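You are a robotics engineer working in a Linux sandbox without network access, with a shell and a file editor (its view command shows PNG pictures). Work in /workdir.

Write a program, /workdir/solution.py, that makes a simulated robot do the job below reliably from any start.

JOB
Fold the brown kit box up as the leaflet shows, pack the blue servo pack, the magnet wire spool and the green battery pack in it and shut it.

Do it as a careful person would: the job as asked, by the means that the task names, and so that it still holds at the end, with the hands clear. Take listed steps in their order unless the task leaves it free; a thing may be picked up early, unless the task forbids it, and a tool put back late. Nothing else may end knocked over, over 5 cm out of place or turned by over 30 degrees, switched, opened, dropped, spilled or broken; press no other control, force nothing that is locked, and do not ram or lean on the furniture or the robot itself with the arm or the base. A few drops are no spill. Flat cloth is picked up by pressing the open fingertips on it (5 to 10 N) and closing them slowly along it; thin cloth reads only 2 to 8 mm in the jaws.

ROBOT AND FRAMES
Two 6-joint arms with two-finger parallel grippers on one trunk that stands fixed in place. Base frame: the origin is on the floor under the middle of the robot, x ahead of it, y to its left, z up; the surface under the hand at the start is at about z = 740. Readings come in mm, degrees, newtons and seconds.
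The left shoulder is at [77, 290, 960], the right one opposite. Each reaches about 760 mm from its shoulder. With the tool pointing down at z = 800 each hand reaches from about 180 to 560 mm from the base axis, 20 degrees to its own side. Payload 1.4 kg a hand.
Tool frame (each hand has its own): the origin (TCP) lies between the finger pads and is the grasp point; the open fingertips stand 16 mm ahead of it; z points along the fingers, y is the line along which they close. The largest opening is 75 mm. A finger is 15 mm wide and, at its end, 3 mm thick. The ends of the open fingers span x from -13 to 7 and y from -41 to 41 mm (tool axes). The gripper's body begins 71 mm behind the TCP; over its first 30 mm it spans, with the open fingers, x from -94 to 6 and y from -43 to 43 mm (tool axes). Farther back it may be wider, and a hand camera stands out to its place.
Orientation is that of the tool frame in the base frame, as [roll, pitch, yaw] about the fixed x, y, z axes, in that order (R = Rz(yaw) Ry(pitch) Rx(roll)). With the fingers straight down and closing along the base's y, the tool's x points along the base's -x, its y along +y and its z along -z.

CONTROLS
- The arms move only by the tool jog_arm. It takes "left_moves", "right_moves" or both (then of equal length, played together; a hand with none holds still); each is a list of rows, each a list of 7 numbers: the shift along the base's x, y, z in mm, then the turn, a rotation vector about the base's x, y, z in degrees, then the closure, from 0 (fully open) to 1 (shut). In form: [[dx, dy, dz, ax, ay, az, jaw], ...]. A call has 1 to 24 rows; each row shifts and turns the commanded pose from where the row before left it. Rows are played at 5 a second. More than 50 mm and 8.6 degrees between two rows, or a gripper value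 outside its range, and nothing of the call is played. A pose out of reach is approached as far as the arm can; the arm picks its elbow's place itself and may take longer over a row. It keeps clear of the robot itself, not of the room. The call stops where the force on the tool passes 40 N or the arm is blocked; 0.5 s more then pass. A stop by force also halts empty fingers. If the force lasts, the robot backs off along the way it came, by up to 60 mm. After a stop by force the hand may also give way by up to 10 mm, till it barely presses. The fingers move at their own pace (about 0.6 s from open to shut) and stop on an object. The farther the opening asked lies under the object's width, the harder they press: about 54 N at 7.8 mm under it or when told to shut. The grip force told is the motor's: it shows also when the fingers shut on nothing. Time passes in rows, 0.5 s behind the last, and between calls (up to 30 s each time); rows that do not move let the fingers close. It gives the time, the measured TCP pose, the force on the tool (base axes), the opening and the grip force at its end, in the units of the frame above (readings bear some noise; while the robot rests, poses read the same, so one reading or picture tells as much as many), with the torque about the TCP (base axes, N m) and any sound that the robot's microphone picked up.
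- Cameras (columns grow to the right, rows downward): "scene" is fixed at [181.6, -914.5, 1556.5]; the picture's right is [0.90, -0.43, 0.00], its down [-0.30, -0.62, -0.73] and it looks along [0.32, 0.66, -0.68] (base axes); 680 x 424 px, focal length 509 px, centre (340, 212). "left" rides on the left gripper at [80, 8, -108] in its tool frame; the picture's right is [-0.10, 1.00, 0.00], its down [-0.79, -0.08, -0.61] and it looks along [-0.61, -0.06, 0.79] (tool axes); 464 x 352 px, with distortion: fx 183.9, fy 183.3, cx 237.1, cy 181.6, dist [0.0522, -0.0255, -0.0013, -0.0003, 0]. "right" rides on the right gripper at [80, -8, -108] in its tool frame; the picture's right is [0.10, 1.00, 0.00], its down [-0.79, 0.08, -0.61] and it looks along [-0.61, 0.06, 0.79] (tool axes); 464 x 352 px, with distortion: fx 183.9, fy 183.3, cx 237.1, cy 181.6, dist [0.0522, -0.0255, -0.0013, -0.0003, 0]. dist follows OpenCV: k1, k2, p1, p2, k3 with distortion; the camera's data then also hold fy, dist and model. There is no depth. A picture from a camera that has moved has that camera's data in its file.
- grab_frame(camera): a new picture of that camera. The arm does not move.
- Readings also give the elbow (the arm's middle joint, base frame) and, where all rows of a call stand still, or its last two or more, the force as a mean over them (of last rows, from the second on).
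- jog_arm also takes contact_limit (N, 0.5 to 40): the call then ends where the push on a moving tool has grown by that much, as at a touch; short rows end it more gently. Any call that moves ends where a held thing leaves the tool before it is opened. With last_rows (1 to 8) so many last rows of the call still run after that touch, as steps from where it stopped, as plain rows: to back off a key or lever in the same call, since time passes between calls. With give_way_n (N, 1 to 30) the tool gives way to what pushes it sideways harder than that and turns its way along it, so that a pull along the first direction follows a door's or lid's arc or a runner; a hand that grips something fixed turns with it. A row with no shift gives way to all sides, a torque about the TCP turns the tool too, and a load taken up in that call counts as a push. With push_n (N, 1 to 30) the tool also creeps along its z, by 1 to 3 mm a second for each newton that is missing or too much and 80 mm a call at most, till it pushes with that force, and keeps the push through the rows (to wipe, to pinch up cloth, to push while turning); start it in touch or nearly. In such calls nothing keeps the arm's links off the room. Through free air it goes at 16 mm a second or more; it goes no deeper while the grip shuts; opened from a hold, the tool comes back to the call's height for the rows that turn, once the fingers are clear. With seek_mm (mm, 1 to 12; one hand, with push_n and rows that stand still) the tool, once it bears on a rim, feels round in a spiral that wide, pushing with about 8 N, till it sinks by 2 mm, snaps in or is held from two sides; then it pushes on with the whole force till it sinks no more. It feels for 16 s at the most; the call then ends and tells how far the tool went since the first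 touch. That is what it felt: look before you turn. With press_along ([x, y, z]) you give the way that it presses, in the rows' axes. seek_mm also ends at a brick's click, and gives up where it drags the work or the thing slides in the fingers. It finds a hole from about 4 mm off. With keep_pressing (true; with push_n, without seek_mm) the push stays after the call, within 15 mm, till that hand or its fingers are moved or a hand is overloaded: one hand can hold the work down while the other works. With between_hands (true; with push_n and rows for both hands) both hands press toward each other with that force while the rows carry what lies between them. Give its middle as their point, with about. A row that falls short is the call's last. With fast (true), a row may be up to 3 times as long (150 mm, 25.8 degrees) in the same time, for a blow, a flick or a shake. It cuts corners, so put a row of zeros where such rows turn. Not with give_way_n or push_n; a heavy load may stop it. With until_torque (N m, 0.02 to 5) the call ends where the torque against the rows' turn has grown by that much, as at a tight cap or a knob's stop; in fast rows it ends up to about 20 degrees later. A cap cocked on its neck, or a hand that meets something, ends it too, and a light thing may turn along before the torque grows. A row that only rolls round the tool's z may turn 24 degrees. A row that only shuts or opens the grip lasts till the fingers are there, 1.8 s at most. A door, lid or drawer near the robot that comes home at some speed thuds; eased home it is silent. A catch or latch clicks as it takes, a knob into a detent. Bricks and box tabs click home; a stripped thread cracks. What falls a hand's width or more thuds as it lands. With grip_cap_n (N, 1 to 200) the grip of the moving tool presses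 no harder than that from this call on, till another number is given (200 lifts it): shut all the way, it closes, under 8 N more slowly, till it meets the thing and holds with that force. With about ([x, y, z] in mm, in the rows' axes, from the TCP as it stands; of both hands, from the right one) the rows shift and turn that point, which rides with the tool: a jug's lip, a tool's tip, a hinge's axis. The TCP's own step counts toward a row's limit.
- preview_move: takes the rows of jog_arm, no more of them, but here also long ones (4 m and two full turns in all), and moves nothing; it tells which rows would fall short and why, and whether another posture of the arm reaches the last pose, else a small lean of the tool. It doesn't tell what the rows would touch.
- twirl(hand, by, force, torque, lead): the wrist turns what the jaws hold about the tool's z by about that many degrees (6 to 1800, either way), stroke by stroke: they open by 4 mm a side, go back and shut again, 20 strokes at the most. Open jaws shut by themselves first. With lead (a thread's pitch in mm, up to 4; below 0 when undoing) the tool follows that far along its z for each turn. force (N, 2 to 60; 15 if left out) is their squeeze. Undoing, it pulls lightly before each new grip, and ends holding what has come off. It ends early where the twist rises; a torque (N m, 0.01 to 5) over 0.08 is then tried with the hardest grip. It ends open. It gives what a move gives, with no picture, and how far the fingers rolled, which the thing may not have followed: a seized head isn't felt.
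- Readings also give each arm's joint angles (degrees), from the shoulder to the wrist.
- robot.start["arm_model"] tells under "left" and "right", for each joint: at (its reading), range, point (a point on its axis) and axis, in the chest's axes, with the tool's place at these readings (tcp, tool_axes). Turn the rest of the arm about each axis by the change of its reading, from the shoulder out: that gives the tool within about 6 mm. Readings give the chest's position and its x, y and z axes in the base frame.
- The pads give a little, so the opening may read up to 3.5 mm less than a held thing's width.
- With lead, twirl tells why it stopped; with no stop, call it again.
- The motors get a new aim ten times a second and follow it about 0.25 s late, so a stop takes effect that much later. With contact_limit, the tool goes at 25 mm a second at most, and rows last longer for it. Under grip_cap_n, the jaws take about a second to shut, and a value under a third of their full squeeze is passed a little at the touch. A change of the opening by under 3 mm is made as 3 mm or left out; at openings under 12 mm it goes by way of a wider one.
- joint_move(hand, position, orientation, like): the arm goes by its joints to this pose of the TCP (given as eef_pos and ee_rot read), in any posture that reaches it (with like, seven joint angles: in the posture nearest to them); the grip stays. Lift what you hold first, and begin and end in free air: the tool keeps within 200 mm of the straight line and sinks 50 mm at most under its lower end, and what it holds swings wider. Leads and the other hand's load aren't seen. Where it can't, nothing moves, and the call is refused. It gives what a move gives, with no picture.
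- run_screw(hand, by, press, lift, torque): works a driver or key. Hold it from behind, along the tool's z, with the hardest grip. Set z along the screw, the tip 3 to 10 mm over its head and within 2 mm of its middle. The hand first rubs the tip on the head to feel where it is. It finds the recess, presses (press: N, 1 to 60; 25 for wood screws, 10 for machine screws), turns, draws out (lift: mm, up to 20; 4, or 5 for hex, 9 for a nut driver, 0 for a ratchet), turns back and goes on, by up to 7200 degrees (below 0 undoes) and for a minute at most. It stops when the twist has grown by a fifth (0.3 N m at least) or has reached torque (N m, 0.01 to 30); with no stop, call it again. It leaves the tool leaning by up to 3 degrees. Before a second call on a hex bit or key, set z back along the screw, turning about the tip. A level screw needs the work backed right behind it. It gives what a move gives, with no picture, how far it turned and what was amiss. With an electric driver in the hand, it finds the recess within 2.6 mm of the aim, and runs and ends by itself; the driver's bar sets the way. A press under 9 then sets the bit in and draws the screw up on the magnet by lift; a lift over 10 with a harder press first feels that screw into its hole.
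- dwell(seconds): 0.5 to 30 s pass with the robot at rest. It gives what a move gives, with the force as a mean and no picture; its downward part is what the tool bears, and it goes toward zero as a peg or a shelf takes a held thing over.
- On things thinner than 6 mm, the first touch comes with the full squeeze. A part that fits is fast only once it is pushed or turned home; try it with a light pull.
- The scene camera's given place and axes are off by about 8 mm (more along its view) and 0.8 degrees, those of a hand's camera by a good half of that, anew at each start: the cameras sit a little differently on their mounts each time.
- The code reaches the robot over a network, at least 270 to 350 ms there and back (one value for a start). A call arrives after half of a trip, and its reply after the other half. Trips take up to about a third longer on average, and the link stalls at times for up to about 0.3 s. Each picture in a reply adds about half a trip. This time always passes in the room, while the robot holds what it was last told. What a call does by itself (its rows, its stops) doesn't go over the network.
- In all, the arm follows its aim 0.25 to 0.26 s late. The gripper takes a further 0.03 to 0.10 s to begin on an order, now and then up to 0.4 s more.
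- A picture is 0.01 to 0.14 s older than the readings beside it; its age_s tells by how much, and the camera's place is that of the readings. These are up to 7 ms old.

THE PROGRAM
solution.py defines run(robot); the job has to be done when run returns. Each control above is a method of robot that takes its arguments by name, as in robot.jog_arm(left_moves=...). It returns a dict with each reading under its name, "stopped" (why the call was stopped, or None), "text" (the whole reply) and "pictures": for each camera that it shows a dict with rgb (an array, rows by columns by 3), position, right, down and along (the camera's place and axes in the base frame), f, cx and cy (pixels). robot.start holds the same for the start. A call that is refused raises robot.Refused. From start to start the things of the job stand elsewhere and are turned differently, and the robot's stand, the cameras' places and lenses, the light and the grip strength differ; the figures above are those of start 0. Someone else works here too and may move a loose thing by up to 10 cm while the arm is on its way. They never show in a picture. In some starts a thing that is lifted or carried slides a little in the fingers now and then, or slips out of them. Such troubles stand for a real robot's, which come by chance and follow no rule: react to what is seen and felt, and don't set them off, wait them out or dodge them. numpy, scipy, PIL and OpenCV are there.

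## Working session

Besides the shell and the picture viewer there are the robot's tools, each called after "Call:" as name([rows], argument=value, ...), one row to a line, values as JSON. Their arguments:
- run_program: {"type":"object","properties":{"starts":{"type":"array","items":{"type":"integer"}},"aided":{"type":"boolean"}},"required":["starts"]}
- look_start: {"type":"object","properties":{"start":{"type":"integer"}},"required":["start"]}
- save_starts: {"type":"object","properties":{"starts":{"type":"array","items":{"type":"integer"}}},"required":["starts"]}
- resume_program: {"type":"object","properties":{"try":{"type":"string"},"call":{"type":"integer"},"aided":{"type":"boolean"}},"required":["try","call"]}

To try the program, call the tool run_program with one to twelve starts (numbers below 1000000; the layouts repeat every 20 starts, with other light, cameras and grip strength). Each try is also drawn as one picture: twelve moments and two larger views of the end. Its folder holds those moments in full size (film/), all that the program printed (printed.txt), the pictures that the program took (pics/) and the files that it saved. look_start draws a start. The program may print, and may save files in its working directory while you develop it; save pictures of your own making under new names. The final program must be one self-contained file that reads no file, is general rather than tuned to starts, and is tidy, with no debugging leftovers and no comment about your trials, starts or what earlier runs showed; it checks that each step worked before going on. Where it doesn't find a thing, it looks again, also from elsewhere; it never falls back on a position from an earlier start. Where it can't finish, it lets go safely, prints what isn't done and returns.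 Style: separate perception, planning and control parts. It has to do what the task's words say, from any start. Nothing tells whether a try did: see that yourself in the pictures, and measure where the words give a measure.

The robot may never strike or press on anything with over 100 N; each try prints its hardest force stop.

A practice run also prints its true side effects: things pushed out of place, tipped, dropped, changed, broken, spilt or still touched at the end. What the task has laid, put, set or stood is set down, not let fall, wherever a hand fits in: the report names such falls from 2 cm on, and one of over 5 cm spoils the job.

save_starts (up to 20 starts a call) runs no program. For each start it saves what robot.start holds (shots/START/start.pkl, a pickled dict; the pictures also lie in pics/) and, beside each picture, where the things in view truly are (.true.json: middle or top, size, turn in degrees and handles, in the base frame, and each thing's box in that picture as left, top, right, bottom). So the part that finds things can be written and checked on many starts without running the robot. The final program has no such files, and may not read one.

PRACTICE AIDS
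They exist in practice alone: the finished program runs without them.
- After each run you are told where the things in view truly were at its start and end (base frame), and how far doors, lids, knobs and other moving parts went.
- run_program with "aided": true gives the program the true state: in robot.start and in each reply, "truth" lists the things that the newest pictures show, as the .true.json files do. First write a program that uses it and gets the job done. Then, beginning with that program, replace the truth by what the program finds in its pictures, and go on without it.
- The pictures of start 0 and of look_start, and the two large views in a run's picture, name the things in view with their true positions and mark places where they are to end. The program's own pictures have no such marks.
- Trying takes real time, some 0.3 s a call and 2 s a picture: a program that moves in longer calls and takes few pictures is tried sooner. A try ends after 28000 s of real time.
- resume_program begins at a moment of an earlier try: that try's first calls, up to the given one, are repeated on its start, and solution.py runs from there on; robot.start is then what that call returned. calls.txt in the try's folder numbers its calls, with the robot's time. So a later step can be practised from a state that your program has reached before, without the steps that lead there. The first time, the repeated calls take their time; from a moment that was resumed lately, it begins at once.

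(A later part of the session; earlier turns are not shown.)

```bash
cd /workdir; wc -l src/*; cat src/e2_steps.py
```

```text
   123 src/a_geom.py
   107 src/b_kin.py
   151 src/c_box.py
   107 src/d1_sight.py
   186 src/d2_fit.py
    67 src/d3_calib.py
    93 src/d4_table.py
   147 src/d5_watch.py
   206 src/e1_room.py
   503 src/e2_steps.py
   230 src/f1_ctrl.py
   254 src/f2_hands.py
   445 src/g_job.py
  2619 total


# =====================================================================================================
# Planning: the poses of the steps, in the box frame
# =====================================================================================================

@dataclass(frozen=True)
class Crease(Step):
    """A crease that is folded from the flat.  spot is its middle, out points along the flap.  Card springs back,
    so once it rests above steep it is bent to overfold, and has to come to rest at enough."""
    panel: str
    spot: np.ndarray
    out: np.ndarray
    length: float
    half_span: float
    overfold: float
    enough: float
    steep: float = 34.0
    light_grip: float = 11.0
    firm_grip: float = 16.0

    @property
    def ranges(self):
        return (-self.half_span, 0, self.half_span, 1), (-28, 0, 28, 7)

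    @property
    def along(self):
        return np.cross(Z, self.out)

    def radial(self, angle):
        return self.out * cos(angle) + Z * sin(angle)

    def normal(self, angle):
        return Z * cos(angle) - self.out * sin(angle)

    def pose(self, facing, slide, roll, inside, lean, gap, force=None):
        """The jaws across the crease, the inner fingertip on the card, the hand leant the way that the flap folds."""
        axes = turn(self.out, roll) @ tool_axes(heading(self.along) + facing)
        place = self.spot - inside * self.out + scaled(self.along, slide) + CARD * Z
        return Pose(place, turn(-self.along, lean) @ axes, finger_point(axes, -self.out, gap), gap, force)

    def poses(self, *values):
        inside = FULL_GAP - 8 - self.length
        return [self.pose(*values, inside, 0, FULL_GAP).raised(HOVER), self.pose(*values, inside, 0, FULL_GAP, -24 * Z - 6 * self.out),
                self.pose(*values, 10, 40, 50, -22 * Z - 6 * self.out), self.pose(*values, inside + 10, 47, 25, -14 * Z)]


PAD_REACH = 40.0    # how far up a finger the edge of a flap may lie


def planting(c, start):
    """How far inside a crease the fingertip is planted, for the jaws to span a flap that stands at this angle."""
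    rise = c.length * sin(start)
    span = np.sqrt((FULL_GAP - 8) ** 2 - rise ** 2 + min(rise, PAD_REACH) ** 2)
    return min(span - max(c.length * cos(start), 0) - CARD * sin(start), c.length)


def lifting_path(c, inside, start, steep):
    """Angles, leans and openings that lift a flap between a planted fingertip and the other finger's pad, with its
    edge sticking to the pad, until the hand can lean no farther or the flap stands steep to the jaws."""
    angle = np.arange(start, 170.0)
    x, z = inside + c.length * cos(angle), c.length * sin(angle)
    held = min(z[0], PAD_REACH)
    gap = np.sqrt(np.maximum(x * x + z * z - held ** 2, 1))
    lean = np.degrees(np.arctan2(z, x) - np.arctan2(held, gap))
    count = max(np.argmax((lean > 45) | (angle - lean > steep) | (angle > c.overfold)), 1)
    return angle[:count], lean[:count], gap[:count]


def bending_path(c, inside, start, first_lean):
    """The same for pushing a steep flap over by closing the jaws."""
    angle = np.linspace(start, c.overfold, 40)
    lean = np.interp(angle, (start, (start + c.overfold) / 2), (first_lean, 42))
    between = angle - lean
    on_pad = inside * cos(lean) + c.length * cos(between) + CARD * sin(between)
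    on_tip = (inside * sin(angle) + CARD) / np.maximum(sin(between), 0.3)
    return angle, lean, np.minimum.accumulate(np.where(between < 90, on_pad, on_tip))


def in_rows(path, pace):
    """A path's values at even steps of so many degrees or mm."""
    _, leans, gaps = path
    way = np.cumsum(np.maximum(np.diff(leans, prepend=leans[0]), -np.diff(gaps, prepend=gaps[0]))) / pace
    return [[np.interp(step, way, values) for values in path] for step in np.linspace(0, way[-1], int(way[-1]) + 2)[1:]]


class Pinch:
    """One stroke on a flap that stands at the angle start.  A fingertip is planted inside the crease, and the other
    finger lifts the flap's edge as the jaws close and the hand leans; a flap that is steep enough is then pushed
    right over.  Its paths list angle, lean and opening."""

    def __init__(self, c, start, inside=None):
        self.crease, self.low, bend = c, start < 22, start > c.steep
        self.inside = inside or (12 if start < 8 else planting(c, start))
        lifting = lifting_path(c, self.inside, start, 55 if bend else 70)
        self.first, self.lifting = [path[0] for path in lifting], in_rows(lifting, 7)
        self.bending = in_rows(bending_path(c, self.inside, *self.lifting[-1][:2]), 4) if bend else []
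        self.rest = max(sprung_back((self.lifting + self.bending)[-1][0]), start)


def sprung_back(angle):
    """Where a crease comes to rest after it was bent to an angle."""
    return 0.6 * (angle - 13)


EAR_OVERFOLD, EAR_ENOUGH = 166.0, 83.0


@dataclass(frozen=True)
class Ear(Step):
    """An ear of a standing side wall; side and end tell at which corner of the box."""
    panel: str
    side: int
    end: int
    kinds, ranges = (90, -90), ((0, 0, 45, 10),)

    @property
    def wall(self):
        return PANELS[self.panel].parent

    @property
    def hands(self):
        return ("left",) if self.end > 0 else ("right",)

    def pose(self, facing, head_start, angle, wall=86.0, gap=0.0):
        """The ear between the fingers.  The hand may begin turned ahead of the ear, to spare its wrist."""
        sense = self.side * self.end
        tilt = turn(self.side * Y, 90 - wall)
        away = self.end * facing > 0
        place = vec(0, self.end * 71.2, 29) + apply(turn(Z, sense * angle), self.end * (42 if away else 50) * Y)
        axes = tool_axes(facing + sense * np.maximum(min(angle, 158), head_start))
        return Pose(vec(self.side * 84, 0, 0) + apply(tilt, place), tilt @ axes, FINGERTIP, gap)

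    def astride(self, facing, head_start, start, wall=86.0):
        """The open fingers on both sides of an ear that stands at the angle start."""
        pose = self.pose(facing, head_start, start, 88, 32 + 0.45 * np.max(head_start - start, initial=0))
        pose.place = self.pose(facing, head_start, start, wall).place + self.side * 2 * X
        return pose

    def poses(self, *values):
        return [self.astride(*values, 0).raised(HOVER)] + [self.pose(*values, angle) for angle in (0, 45, 75, 105, 135, EAR_OVERFOLD)]


HOOKED = 48.0    # with so much curl, the inner wall can be pressed down from above


def radial(angle):
    """Along a panel at the front that stands at this angle."""
    return vec(0, cos(angle), sin(angle))


@dataclass(frozen=True)
class Front(Step):
    """A stroke on the front wall, which rests at the angle wall, and on the inner wall; curl is the sum of the two
    folds between them.  A lean above 0 takes the hand's top out of the box."""
    wall: float
    curl: float
    ranges = (-10, 0, 10, 4), (-20, 0, 20, 10)

    @staticmethod
    def corner(wall):
        return vec(0, 74.5, CARD / 2) + 49.2 * radial(wall)

    @classmethod
    def edge(cls, wall, curl):
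        return cls.corner(wall) + 6.6 * radial(wall + 0.3 * curl) + 45.7 * radial(wall + curl)

    @staticmethod
    def hand(values, tip, side, lean, gap, force=None):
        """With the tip of its finger on this side along y at a place; for side 0, with the middle between the tips."""
        facing, slide, roll = values
        axes = turn(Y, roll) @ tool_axes(facing)
        return Pose(tip + scaled(X, slide), turn(-X, lean) @ axes, finger_point(axes, side * Y, gap), gap, force)

    def ready(self, values):
        """Just short of the card."""
        raise NotImplementedError

    def path(self, values):
        raise NotImplementedError

    def hover(self, values):
        return self.ready(values).raised(max(self.edge(self.wall, self.curl)[2] + 30, HOVER))

    def poses(self, *values):
        path = self.path(values)
        return [self.hover(values), self.ready(values), *path[::-(len(path) // 3 + 1)]]


class Peeling(Front):
    """The outer finger's pad lifts the inner wall's edge off the table by friction."""

    def pose(self, values, wall, clear=0.0):
        tip = (self.edge(wall, wall / 2) - CARD / 2 * Z) * vec(1, 1, 0.85) + clear * Y
        return self.hand(values, tip, 1, 8, 30, -np.interp(wall, (20, 30, 46), (10, 5, 2)) * Y * (clear == 0))

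    def ready(self, values):
        return self.pose(values, 0, 10)

    def path(self, values):
        return [self.pose(values, wall) for wall in range(4, 50, 4)]


class Raising(Front):
    """The shut fingers push the wall square: a straight one near its edge, a hooked one at its corner."""

    def pose(self, values, wall, clear=0.0):
        if self.curl > HOOKED:
            end, angle, push = self.corner(wall), wall, np.interp(wall, (20, 86), (3, 7.5))
        else:
            end, angle, push = self.edge(wall, self.curl + 8), wall + self.curl + 8, 2.8
        slope = max(angle, 68)
        tip = end - min(12, end[2] - 3) * radial(slope) + 4.3 * radial(slope - 90) + clear * Y
        force = push * radial(angle + 90) - 2.5 * ramp(angle, 65, 20) * radial(angle)
        return self.hand(values, tip, 0, 42, 0, force * (clear == 0))

    def ready(self, values):
        return self.pose(values, self.wall - 6 * (self.curl < HOOKED), 20)

    def path(self, values):
        return [self.pose(values, wall) for wall in np.linspace(self.wall + 9, 90, 8)]


class Hooking(Front):
    """The inner wall is gripped, and turned far inward while the front wall is laid on the table."""

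    def pose(self, values, wall, angle, gap=0.0, force=None):
        tip = self.edge(wall, angle - wall) - 21 * radial(angle) - 6 * cos(values[0]) * X
        return self.hand(values, tip, 0, np.clip(90 - angle, -46, 44), gap, force)

    def astride(self, values):
        return self.pose(values, self.wall, self.wall + self.curl, 42)

    def ready(self, values):
        return self.astride(values).backed(40)

    def path(self, values):
        steps = (self.wall, min(self.wall, 12), 2), (self.wall + self.curl, 85, 136), (0, 6, 10)
        rows = zip(*[np.interp(np.linspace(0, 1, 22), (0, 0.4, 1), column) for column in steps])
        return [self.pose(values, wall, angle, 0, -press * Z) for wall, angle, press in rows]


class Tucking(Front):
    """The inner fingertip presses the hooked inner wall over the ears and down against them, while the outer finger
    backs the front wall.  The fingers work near one end, so that the hand's heel can then press the other end home."""
    ranges = (-4, 0, 4, 4), (-15, 0, 15, 10)
    # the angles of inner and front wall, the tip's way from the edge, lean, opening, force inward and downward
    course = vec((135, 60, 13, 42, 52, 1, 1), (158, 66, 13, 42, 49, 1.5, 2.8), (175, 73, 13, 40, 44, 2, 3.6),
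                 (191, 80, 13, 28, 40, 2.5, 4.2), (211, 85, 12, 14, 37, 1.6, 6.5), (234, 88, 10, 3, 30, 1, 5),
                 (252, 90, 9, 0, 22, 1, 4), (270, 90, 9, 0, 9, 1, 4))

    def hand(self, values, tip, *others):
        return super().hand(values, tip - 52 * cos(values[0]) * X, *others)

    def pose(self, values, angle, clear=0.0):
        wall, inset, lean, gap, inward, downward = (np.interp(angle, self.course[:, 0], column) for column in self.course.T[1:])
        wall = max(min(wall, angle - self.curl), self.wall)
        tip = self.edge(wall, angle - wall) - inset * radial(angle) - (CARD / 2 + clear) * radial(angle + 90)
        return self.hand(values, tip, -1, lean, max(gap, 54 * (clear > 0)), -(inward * Y + downward * Z) * (clear == 0))

    def ready(self, values):
        return self.pose(values, self.wall + self.curl, 18)

    def path(self, values):
        return [self.pose(values, angle) for angle in np.arange(270, min(self.wall + self.curl, 200), -11)[::-1]]

    def pressing(self, values, force):
        facing, slide, roll = values
        pose = self.hand((facing, slide, 22 * cos(facing) + 0 * roll), vec(0, 71.5, 20), 0, 0, 0)
        return Pose(pose.place + apply(pose.axes, HEEL - FINGERTIP), pose.axes, HEEL, 0, -force * Z)

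    def parting(self, values):
        return [self.hand(values, vec(0, 74, 22), 0, 0, 70), self.hand(values, vec(0, 82, 95), 0, 12, 70)]

    def poses(self, *values):
        return [*super().poses(*values), self.pressing(values, 32), self.parting(values)[-1]]


def front_stroke(wall, curl):
    """What is to be done next to a front wall that rests so."""
    if curl > HOOKED:
        return Tucking(wall, curl) if wall > np.interp(curl, (72, 85), (12, 38)) else Raising(wall, curl)
    if wall + curl > 34:
        return Hooking(wall, curl)
    return Raising(wall, curl) if Front.edge(wall, max(curl, 0))[2] > 13 else Peeling(wall, curl)


@dataclass(frozen=True)
class Lid(Step):
    """A stroke on the back wall, the lid and its flap, which rest at these angles.  The angle of a pose is the sum of
    the first two folds; the back wall stops at a right angle."""
    wall: float
    lid: float
    flap: float
    hands, ranges = ("right",), ((-35, 0, 35, 4), (-20, 0, 20, 8))

    @property
    def start(self):
        return self.wall + self.lid

    @staticmethod
    def radial(angle):
        return vec(0, -cos(angle), sin(angle))

    @staticmethod
    def normal(angle):
        return vec(0, sin(angle), cos(angle))

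    def corner(self, angle):
        """The flap's crease.  The lid's own crease takes more of the turn once it has been bent."""
        wall = min(self.wall + np.interp(self.lid, (8, 30), (0.86, 0.64)) * (angle - self.start), 90)
        return vec(0, -74.5, CARD / 2) + 49.2 * self.radial(wall) + 139 * self.radial(angle)

    @staticmethod
    def hand(values, tip, side, lean, gap, force=None):
        """With the tip of its finger on this side along y at a place; for side 0, with the middle between the tips."""
        facing, slide, roll = values
        axes = turn(-X, lean) @ turn(Y, roll) @ tool_axes(facing)
        return Pose(tip + scaled(X, slide), axes, finger_point(axes, side * Y, gap), gap, force)


class Lifting(Lid):
    """The creased flap is taken between the jaws.  It is pulled as it rises, so that the back wall folds, not the lid."""
    end = 66.0

    def pose(self, values, angle, gap=0.0):
        slope = angle + self.flap
        tip = self.corner(angle) + 16 * self.radial(slope) - 12 * max(cos(slope), 0) * Y
        force = (self.normal(angle) + 3 * self.radial(angle)) * (angle > self.start)
        return self.hand(values, tip, 0, np.clip(slope - 90, 0, 24), gap, force)

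    def astride(self, values):
        return self.pose(values, self.start, 28 + 24 * cos(self.start + self.flap))

    def poses(self, *values):
        return [self.astride(values).raised(HOVER), self.pose(values, self.start), self.pose(values, self.end)]


class Pushing(Lid):
    """The shut fingers get under the lifted lid and push it until the back wall is square."""
    end = 106.0

    def pose(self, values, angle, clear=0.0):
        lean = np.interp(angle, (15, 45, 110), (-54, -40, -36))
        slope = max(angle, 110 + lean)
        tip = self.corner(angle) - 22 * self.radial(slope) - (CARD + clear) * self.normal(slope)
        return self.hand(values, np.maximum(tip, (0, -np.inf, 10)), -1, lean, 0, 1.5 * self.normal(angle) * (clear == 0))

    def ready(self, values):
        return self.pose(values, self.start, 24)

    def path(self, values):
        return [self.pose(values, angle) for angle in np.linspace(self.start, self.end, int(abs(self.end - self.start) / 4) + 2)]

    def poses(self, *values):
        return [self.ready(values).backed(40).raised(self.corner(self.start)[2] + 50), self.ready(values), self.pose(values, self.end)]


class Shutting(Pushing):
    """The fore fingertip pushes the lid over by its flap, which also presses the box on the table.  The rear one takes
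    the lid over, and the fore one then bends the flap from near its edge and leads it in behind the front wall."""
    end, seated = 124.0, 134.0
    # the angles of lid and flap, the fore fingertip's way from the flap's crease, how far the lid is drawn back
    course = vec((140, 58, 33, 0), (145, 72, 32, 0), (150, 86, 31, 0), (154, 97, 30, 2), (158, 105, 29, 3),
                 (161, 108, 28, 3), (164, 108, 28, 3), (167, 104, 26, 3), (169, 99, 24, 2))

    def pose(self, values, angle, clear=0.0):
        slope = angle + self.flap + 10 * ramp(angle, max(self.start, 55), max(self.start + 15, 90))
        tip = self.corner(angle) + 27 * self.radial(slope) - (CARD / 2 + clear) * self.normal(slope)
        force = np.interp(angle, (35, 100), (0.5, 1.8)) * self.normal(angle) - 3 * ramp(angle, 58, 85) * self.radial(angle)
        return self.hand(values, tip, 1, -40, 68, force * (clear == 0) * (self.lid < 25))

    def rear_spot(self, angle):
        return self.corner(angle) - 42 * self.radial(angle) - CARD / 2 * self.normal(angle)

    def bearing(self, values, angle, lean, gap, force):
        return self.hand(values, self.rear_spot(angle), -1, lean, gap, force * self.normal(angle))

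    def seat(self, values):
        return self.bearing(values, self.seated, -42, 73, 2)

    def pressing(self, values, angle, force):
        return self.bearing(values, angle, -8, 60, force)

    def tucking(self, values, angle, flap, lever, drawn):
        fore = self.corner(angle) + lever * self.radial(angle + flap) - CARD / 2 * self.normal(angle + flap)
        _, ahead, rise = fore - self.rear_spot(angle)
        return self.hand(values, fore - drawn * Y, 1, min(np.degrees(np.arctan2(-rise, ahead)), 19), np.hypot(ahead, rise), -2 * Z)

    def tuck(self, values):
        return [self.tucking(values, *row) for row in [(self.seated + 1, self.flap, 34, 0), *self.course]]

    def overlook(self, values):
        return self.tucking(values, *self.course[4]).raised(135)

    def poses(self, *values):
        return [*super().poses(*values), self.pose(values, 95), self.tucking(values, *self.course[-1]), self.pressing(values, 180, 10)]


@dataclass(frozen=True)
class Hold(Step):
    """The shut fingers press the card down, within spread of a spot; the kind tells the spot's y."""
    kinds: tuple = field()
    spread: tuple
    force: float

    @property
    def ranges(self):
        return [(-s, 0, s, 3) for s in self.spread] + [(-170, 0, 170, 1), (-28, 0, 28, 4), (-28, 0, 28, 4)]

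    def poses(self, spot, x, y, yaw, lean_x, lean_y):
        pose = Pose(scaled(X, x) + scaled(Y, spot + y) + CARD * Z, tool_axes(yaw, scaled(X, lean_x) + scaled(Y, lean_y)),
                    FINGERTIP, 0, -self.force * Z)
        return [pose.raised(HOVER), pose]


@dataclass(frozen=True)
class Tow(Step):
    """A standing flap is pinched, and the box slid from one frame to another.  The kind tells the flap's crease,
    its angle, and which way the hand faces."""
    kinds: tuple = field()
    start: Frame
    goal: Frame
    ranges = (-25, 0, 25, 3), (-25, 0, 25, 5)

    def grip(self, kind, slide, lean, shut=True):
        c, angle, facing = kind
        height = max(c.length * sin(angle) - 18, 12)
        face, edge = height * cos(angle) / sin(angle), c.length * cos(angle)
        place = c.spot + (face + edge) / 2 * c.out + scaled(c.along, slide) + height * Z
        return Pose(place, tool_axes(heading(c.along) + facing) @ turn(Y, lean), FINGERTIP, 0 if shut else abs(edge - face) + 32)

    def poses(self, *values):
        astride = self.grip(*values, False)
        arrived = astride.moved(self.goal, self.start)
        return [astride.raised(HOVER), astride, arrived, arrived.raised(HOVER)]


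@dataclass(frozen=True)
class Carry(Step):
    """A part is taken from one frame and set down near another, with a margin round it; the kind tells how the jaws
    are turned to it at either.  The hand leans about the line of closing, and at first a little across it."""
    part: Part
    source: Frame
    target: Frame
    leeway: tuple
    margin: float
    kinds: tuple = field()

    @property
    def ranges(self):
        along, across, turning = self.leeway
        spin = (-180, 0, 180, 0) if self.part.round else (-6, 0, 6, 3)
        return (-25, 0, 52, 8), (-7, 0, 7, 8), spin, (-along, 0, along, 6), (-across, 0, across, 6), (-turning, 0, turning, 4)

    def grip(self, place, yaw, lean, cross, gap):
        ahead = apply(turn(Z, yaw), -X)
        axes = turn(ahead, cross) @ tool_axes(yaw) @ turn(Y, -lean)
        tips = place - scaled(ahead, 8 * np.tan(np.radians(lean - 25))) + scaled(Z, 4 + gap / 2 * np.abs(sin(cross)))
        return Pose(tips, axes, FINGERTIP, gap)

    def taking(self, kind, lean, cross, spin, *_):
        """In the source's frame."""
        return self.grip(ZERO, kind[0] + spin, lean, cross, min(self.part.span(kind[0]) + 24, FULL_GAP))

    def setting(self, kind, lean, _cross, _spin, x, y, yaw):
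        """In the target's frame."""
        place = scaled(X, x) + scaled(Y, y)
        pose = self.grip(place, kind[1] + yaw, lean, 0 * lean, self.part.span(kind[0]) + 9)
        foot, out = self.part.outline()
        pose.load = place[..., None, :] + apply(turn(Z, yaw + kind[1] - kind[0])[..., None, :, :], foot + self.margin * out) + 10 * Z
        return pose

    def arrival(self, kind, *values):
        """The part's frame in the target's when it has been set down."""
        *_, x, y, yaw = values
        return Frame(vec(x, y, 0), float(yaw) + kind[1] - kind[0])

    def poses(self, *values):
        taking, setting = self.taking(*values).moved(self.source, self.target), self.setting(*values)
        return [taking.raised(HOVER), taking, setting.raised(HOVER + 8), setting]


def plan_carry(site, part, source, berth):
    """The carry that takes a part to its berth, and its stance.  A part that is too far off or ill turned for that
    is first brought nearer."""
    def rated(carry, hands=None):
        return carry, choose(Site(site.chains, carry.target, site.slabs), carry, hands)

    across = ((0, 0), (0, 180)) if part.round else ((0, 0), (0, 180), (180, 0), (180, 180))
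    direct = rated(Carry(part, source, berth, (4, 4, 60 if part.round else 6), 0, across))
    if direct[1].room > 2:
        return direct
    options = [direct]
    if room_to_slabs(site.slabs, berth.to_base(part.outline()[0] + 10 * Z)) < -4:
        middle = berth.carrying(part.berth.relative(Frame(CARD * Z, 0)))
        options.append(rated(Carry(part, source, middle, (48, 34, 90), 2, across)))
    for hand in HANDS:
        way = (source.origin - SHOULDER[hand]) * vec(1, 1, 0)
        nearer = Frame(source.origin - way * (1 - min(460 / norm(way), 0.9)), source.yaw)
        for facings in ((0, 180), (90, 270))[:2 - part.round]:
            options.append(rated(Carry(part, source, nearer, (60, 60, 60), 18, tuple((f, f) for f in facings)), [hand]))
    return max(options, key=lambda option: min(option[1].room, 16) - 9 * (option[0].kinds[0][0] == 90))
```

```bash
cd /workdir; cat solution.py; cat dev/hook.py
```

```text
exec(open('/workdir/dev/hook.py').read())
VERBOSE={'shut_lid'}
WATCHED=['back wall','lid','flap','far wing','near wing']
lim('shut_lid',1); lim('raise_lid',2); lim('pick_up',8)
def resumed(job):
    a=job.rig['right']; a.lag_up,a.lag_down,a.unsure=JOINT_FRICTION.copy(),-JOINT_FRICTION,True
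    job.watch.angles[panel_numbers('near wing','far wing')]=97; job.watch.disturb('flap',6)
    steps_from(job,5)
def run(robot):
    (wrapped(resumed,find_snap('071_start*/snap_4.pkl')) if robot.start.get('time_s',0)>5 else wrapped(steps_from))(robot)
def _pl(self, arm, stroke, values):
    arm.go(stroke.ready(values), step=15)
    for k,pose in enumerate(stroke.path(values)):
        arm.go(pose, step=14)
        if k%4==3 and isinstance(stroke,Shutting):
            self.rig.play(grip_cap_n=NO_CAP)
            if SPY.frame() and SPY.frame().apart(arm.frame)>70: raise TimeUp()
    self.rig.play(grip_cap_n=NO_CAP)
Hands.push_lid=_pl
"""development wrapper: builds the program from src/, logs, and compares with the truth"""
import sys,glob,pickle,time,traceback
exec(''.join(open(f).read() for f in sorted(glob.glob('/workdir/src/*.py'))))
np.set_printoptions(precision=1,suppress=True,linewidth=220)
def tname(n):
    n=n.replace('brown kit box','').strip()
    return {'':'floor','lid flap':'flap'}.get(n,n.replace('left','far').replace('right','near').replace('lid wing','wing'))
SHORT=dict(zip(PANEL_NAMES,'floor fw wt iw bw lid flap fs ffe fbe fwg ns nfe nbe nwg'.split()))
TIME_UP=1400
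class TimeUp(BaseException): pass
class Spy:
    def __init__(s,robot):
        s.robot=robot; s.start=robot.start; s.Refused=robot.Refused; s.T={}; s.log=[]; s.n=0; s.time=0; s.take('start',{},robot.start)
    def take(s,k,kw,r):
        s.seen={tname(t['name']):t for t in r.get('truth',[])}; s.T.update(s.seen); s.log.append((k,kw,r)); s.time=r.get('time_s',s.time)
        ex=[(a,v) for a,v in r.items() if not any(a.endswith(x) for x in ['_pos','_rot','_force','_torque','_width',' angles','_elbow','position','axes',' force']) and a not in ('text','truth','pictures','time_s','arm_model') and v is not None and 'joints allow' not in a and 'so far' not in a and 'left the tool' not in str(v)]
        if ex and k in('jog_arm','joint_move','dwell') and not r.get('stopped'): P('NOTE',str(ex)[:130])
        return r
    def __getattr__(s,k):
        def f(**kw):
            if s.time>TIME_UP: raise TimeUp()
            s.n+=1; return s.take(k,kw,getattr(s.robot,k)(**kw))
        return f
    def frame(s):
        b=s.T.get('floor'); return b and Frame(vec(*b['centre'][:2],740),wrap(b['yaw']+180))
SPY=JOB=None; VERBOSE=set(); STACK=[]; BASEN=0
def P(*a): print('%d/%.0f'%(SPY.n+BASEN,SPY.time) if SPY else '',*a)
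def F(f): return '(%.0f,%.0f,%.0f)'%(*f.origin[:2],f.yaw)
def truth(names=None): return ' '.join('%s=%.0f'%(SHORT[n],t['now']) for n,t in SPY.seen.items() if 'now' in t and abs(t['now'])>1.5 and (names is None or n in names))
def tpart(p,inbox):
    t=SPY.T.get(p.name)
    if not t: return ''
    f=Frame(vec(*t['centre']),t.get('yaw',0)); return F(SPY.frame().relative(f) if inbox else f)+('' if t['centre'][2]<758 else 'z%.0f'%t['centre'][2])
def patch_(cls,name,after=None,before=None):
    f=getattr(cls,name) if cls else globals()[name]
    def g(*a,**k):
        ctx=before(*a,**k) if before else None; STACK.append(name); t=time.process_time()
        try: r=f(*a,**k)
        finally: STACK.pop()
        if after: after(r,ctx,time.process_time()-t,*a,**k)
        return r
    setattr(cls,name,g) if cls else globals().__setitem__(name,g)
def _see(r,d0,t,w,hand):
    s=LAST[0]; tf=SPY.frame(); tr=lambda n:SPY.seen.get(n,{}).get('now')
    folds=' '.join('%s %.0f%s(%.0f)'%(SHORT[n],w.angles[k],'' if tr(n) is None else '/%.0f'%tr(n),w.doubts[k]) for k,n in enumerate(PANEL_NAMES) if d0[k]>KNOWN or (tr(n) is not None and abs(tr(n)-w.angles[k])>7))
    P(' see',hand[0],'m%.2f/%.0f'%(s.match,s.support),'NONE' if r is None else F(w.frame)+' z%+.0f'%(r.origin[2]-740),'T'+F(tf) if tf else '',folds)
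LAST=[None]
patch_(BoxFit,'solve',lambda r,*a,**k:LAST.__setitem__(0,r if LAST[0] is None or r.match>=LAST[0].match else LAST[0]))
patch_(Watch,'see_box',_see,lambda w,h:(LAST.__setitem__(0,None),w.doubts.copy())[1])
patch_(Watch,'survey',lambda r,c,t,w,*a:P('survey',r,F(w.frame),'T'+F(SPY.frame()) if SPY.frame() else '',[(p.name[:4],F(f)) for p,f in w.places.items()],[c.offsets for c in w.chains.values()],'%.0fs'%t))
patch_(Watch,'see_parts',lambda r,c,t,w,h,ps:P(' parts',h[0],' '.join('%s %s T%s'%(p.name[:4],(F(w.packed[p])+'in' if p in w.packed else F(r[p])) if p in r else '-',tpart(p,p in w.packed)) for p in ps)))
patch_(None,'choose_station',lambda r,c,t,site,o,steps,later=():r and P('station',F(site.frame),'->',F(r),'%.0f>%.0f'%tuple(rate_stations(site,steps,vec(*[(*f.origin[:2],f.yaw) for f in (site.frame,r)]))),'%.0fs'%t))
CH=[None]
patch_(None,'choose',lambda r,*a,**k:CH.__setitem__(0,r)); patch_(None,'plan_carry',lambda r,*a,**k:CH.__setitem__(0,r[1]))
patch_(Job,'let_go',None,lambda j:P('LETGO'))
def _stroke(name):
    def before(h,arm,*a):
        st=CH[0]; P(name.upper(),getattr(getattr(a[0],'crease',a[0]),'panel',getattr(a[0],'name','')) if a else '',arm.hand[0],' '.join('%.0f'%v if np.ndim(v)==0 and not isinstance(v,tuple) else str([getattr(u,'panel',np.round(u) if isinstance(u,float) else u) for u in v]).replace('np.float64','') for v in st.values) if st else '','room %.0f'%st.room if st else '',*['%.0f'%x for x in a[2:] if isinstance(x,(float,bool,np.bool_,int))])
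    patch_(Hands,name,None,before)
for n in vars(Hands).copy():
    if n not in('withdraw','push_lid','let_go','plant','follow') and n[0]!='_': _stroke(n)
def _play(r,arms,t,rig,*a,**k):
    if VERBOSE&set(STACK) and 'travel' not in STACK:
        for x in arms: P('    %s g%s e%s F%s w%.0f/%.0f'%(x.hand[0],x.goal.round(0),(x.tip-x.goal).round(0),x.felt.round(0),x.width,x.gap),truth(WATCHED))
WATCHED=None
patch_(Rig,'play',_play,lambda rig,*a,**k:[x for x in rig.arms.values() if x.rows]); patch_(Rig,'travel')
def snapshot(tag):
    w,rig=JOB.watch,JOB.rig; rb=w.robot; w.robot=rig.robot=None
    import copy
    st=dict(n=SPY.n+BASEN,T=SPY.T,cams={h:(c.chain.offsets,c.mount.place,c.mount.axes,c.stated.place,c.stated.axes) for h,c in w.cameras.items()},pal={h:vars(p) for h,p in w.palettes.items()},
        frame=vars(w.frame),drift=w.drift,angles=w.angles.copy(),doubts=w.doubts.copy(),clutter=w.clutter[0].distance<0,places={p.name:vars(f) for p,f in w.places.items()},packed={p.name:vars(f) for p,f in w.packed.items()},
        arms={h:dict(lag_up=a.lag_up,lag_down=a.lag_down,command=a.command,gap=a.gap,rest=a in JOB.resting) for h,a in rig.arms.items()},reading={k:v for k,v in rig.reading.items() if k!='pictures'},
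        latest={h:{k:v for k,v in vars(p).items() if k!='eye'} for h,p in w.latest.items()})
    w.robot=rig.robot=rb; pickle.dump(st,open('snap_%s.pkl'%tag,'wb')); P('== snapshot',tag)
def restore(robot,path):
    global BASEN
    st=pickle.load(open(path,'rb')); BASEN=st['n']; SPY.T={**st['T'],**SPY.T}
    HandCamera.__init__=lambda s,hand,start:(setattr(s,'hand',hand),setattr(s,'chain',Chain(hand,st['cams'][hand][0])),setattr(s,'mount',Eye(*st['cams'][hand][1:3])),setattr(s,'stated',Eye(*st['cams'][hand][3:])))[0]
    robot.start={**st['reading'],**robot.start}; job=Job(robot); w=job.watch
    w.palettes={h:Palette(**p) for h,p in st['pal'].items()}; w.frame=Frame(**st['frame']); w.drift,w.angles,w.doubts=st['drift'],st['angles'],st['doubts']; w.clutter=[Slab(st['clutter'],CLUTTER_HEIGHT)]
    w.places={p:Frame(**st['places'][p.name]) for p in PARTS if p.name in st['places']}
    w.packed={p:Frame(**st['packed'][p.name]) for p in PARTS if p.name in st.get('packed',{})}
    for h,d in st['latest'].items(): w.latest[h]=p=Picture.__new__(Picture); vars(p).update(d)
    for h,d in st['arms'].items():
        a=job.rig[h]; a.take_up(d['command']); a.lag_up,a.lag_down,a.gap=d['lag_up'],d['lag_down'],d['gap']; a.frame=w.frame
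        if d['rest']: job.resting.add(a)
    return job
def steps_from(job,first=0,last=99):
    for k,st in list(enumerate(job.steps()))[first:last]:
        try: job.persist(*st[1:]); job.rest(*job.holding)
        except Failed as e:
            P('FAILED',st[0],e); job.let_go()
            if k<3: raise
        snapshot(str(k))
    job.rest(*job.rig.arms.values()); SPY.grab_frame(camera='scene')
_Stopped=Stopped.__init__
def _st(s,*a): _Stopped(s,*a); P('STOP',str(a)[:110])
Stopped.__init__=_st
def wrapped(f,snap=None):
    def run(robot):
        global SPY,JOB
        sys.stdout=open('out.txt','w',buffering=1); SPY=Spy(robot)
        try: JOB=restore(SPY,snap(robot) if callable(snap) else snap) if snap else Job(SPY); f(JOB)
        except (Stopped,Failed,TimeUp) as e: P('ABORT',repr(e)[:300])
        except Exception: P('CRASH',traceback.format_exc()[-1500:])
        finally:
            P('end',truth(),'cpu %.0f'%time.process_time()); pickle.dump(SPY.log,open('log.pkl','wb'))
    return run
patch_(Hands,'plant',lambda r,n,t,h,arm,p,v:P('  plant want %.0f aim %.0f got %.0f n%d F%s'%(p.inside,*r,SPY.n-n,arm.felt.round(0))),lambda *a:SPY.n)

def find_snap(pattern):
    def f(robot):
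        c=[(abs(pickle.load(open(p,'rb'))['reading']['time_s']-robot.start.get('time_s',0))+norm(vec(*pickle.load(open(p,'rb'))['reading']['left_eef_pos'])-robot.start.get('left_eef_pos',0))/50,p) for p in glob.glob('/workdir/runs/'+pattern)]
        d,p=min(c); print('snap',p,d,list(robot.start)); open('base.txt','w').write(str(pickle.load(open(p,'rb'))['n'])); open('snapfrom.txt','w').write(p); return p
    return f

NT={}
def lim(n,k):
    def f(*a):
        NT[n]=NT.get(n,0)+1
        if NT[n]>k: raise Failed('enough')
    patch_(Hands,n,None,f)
```

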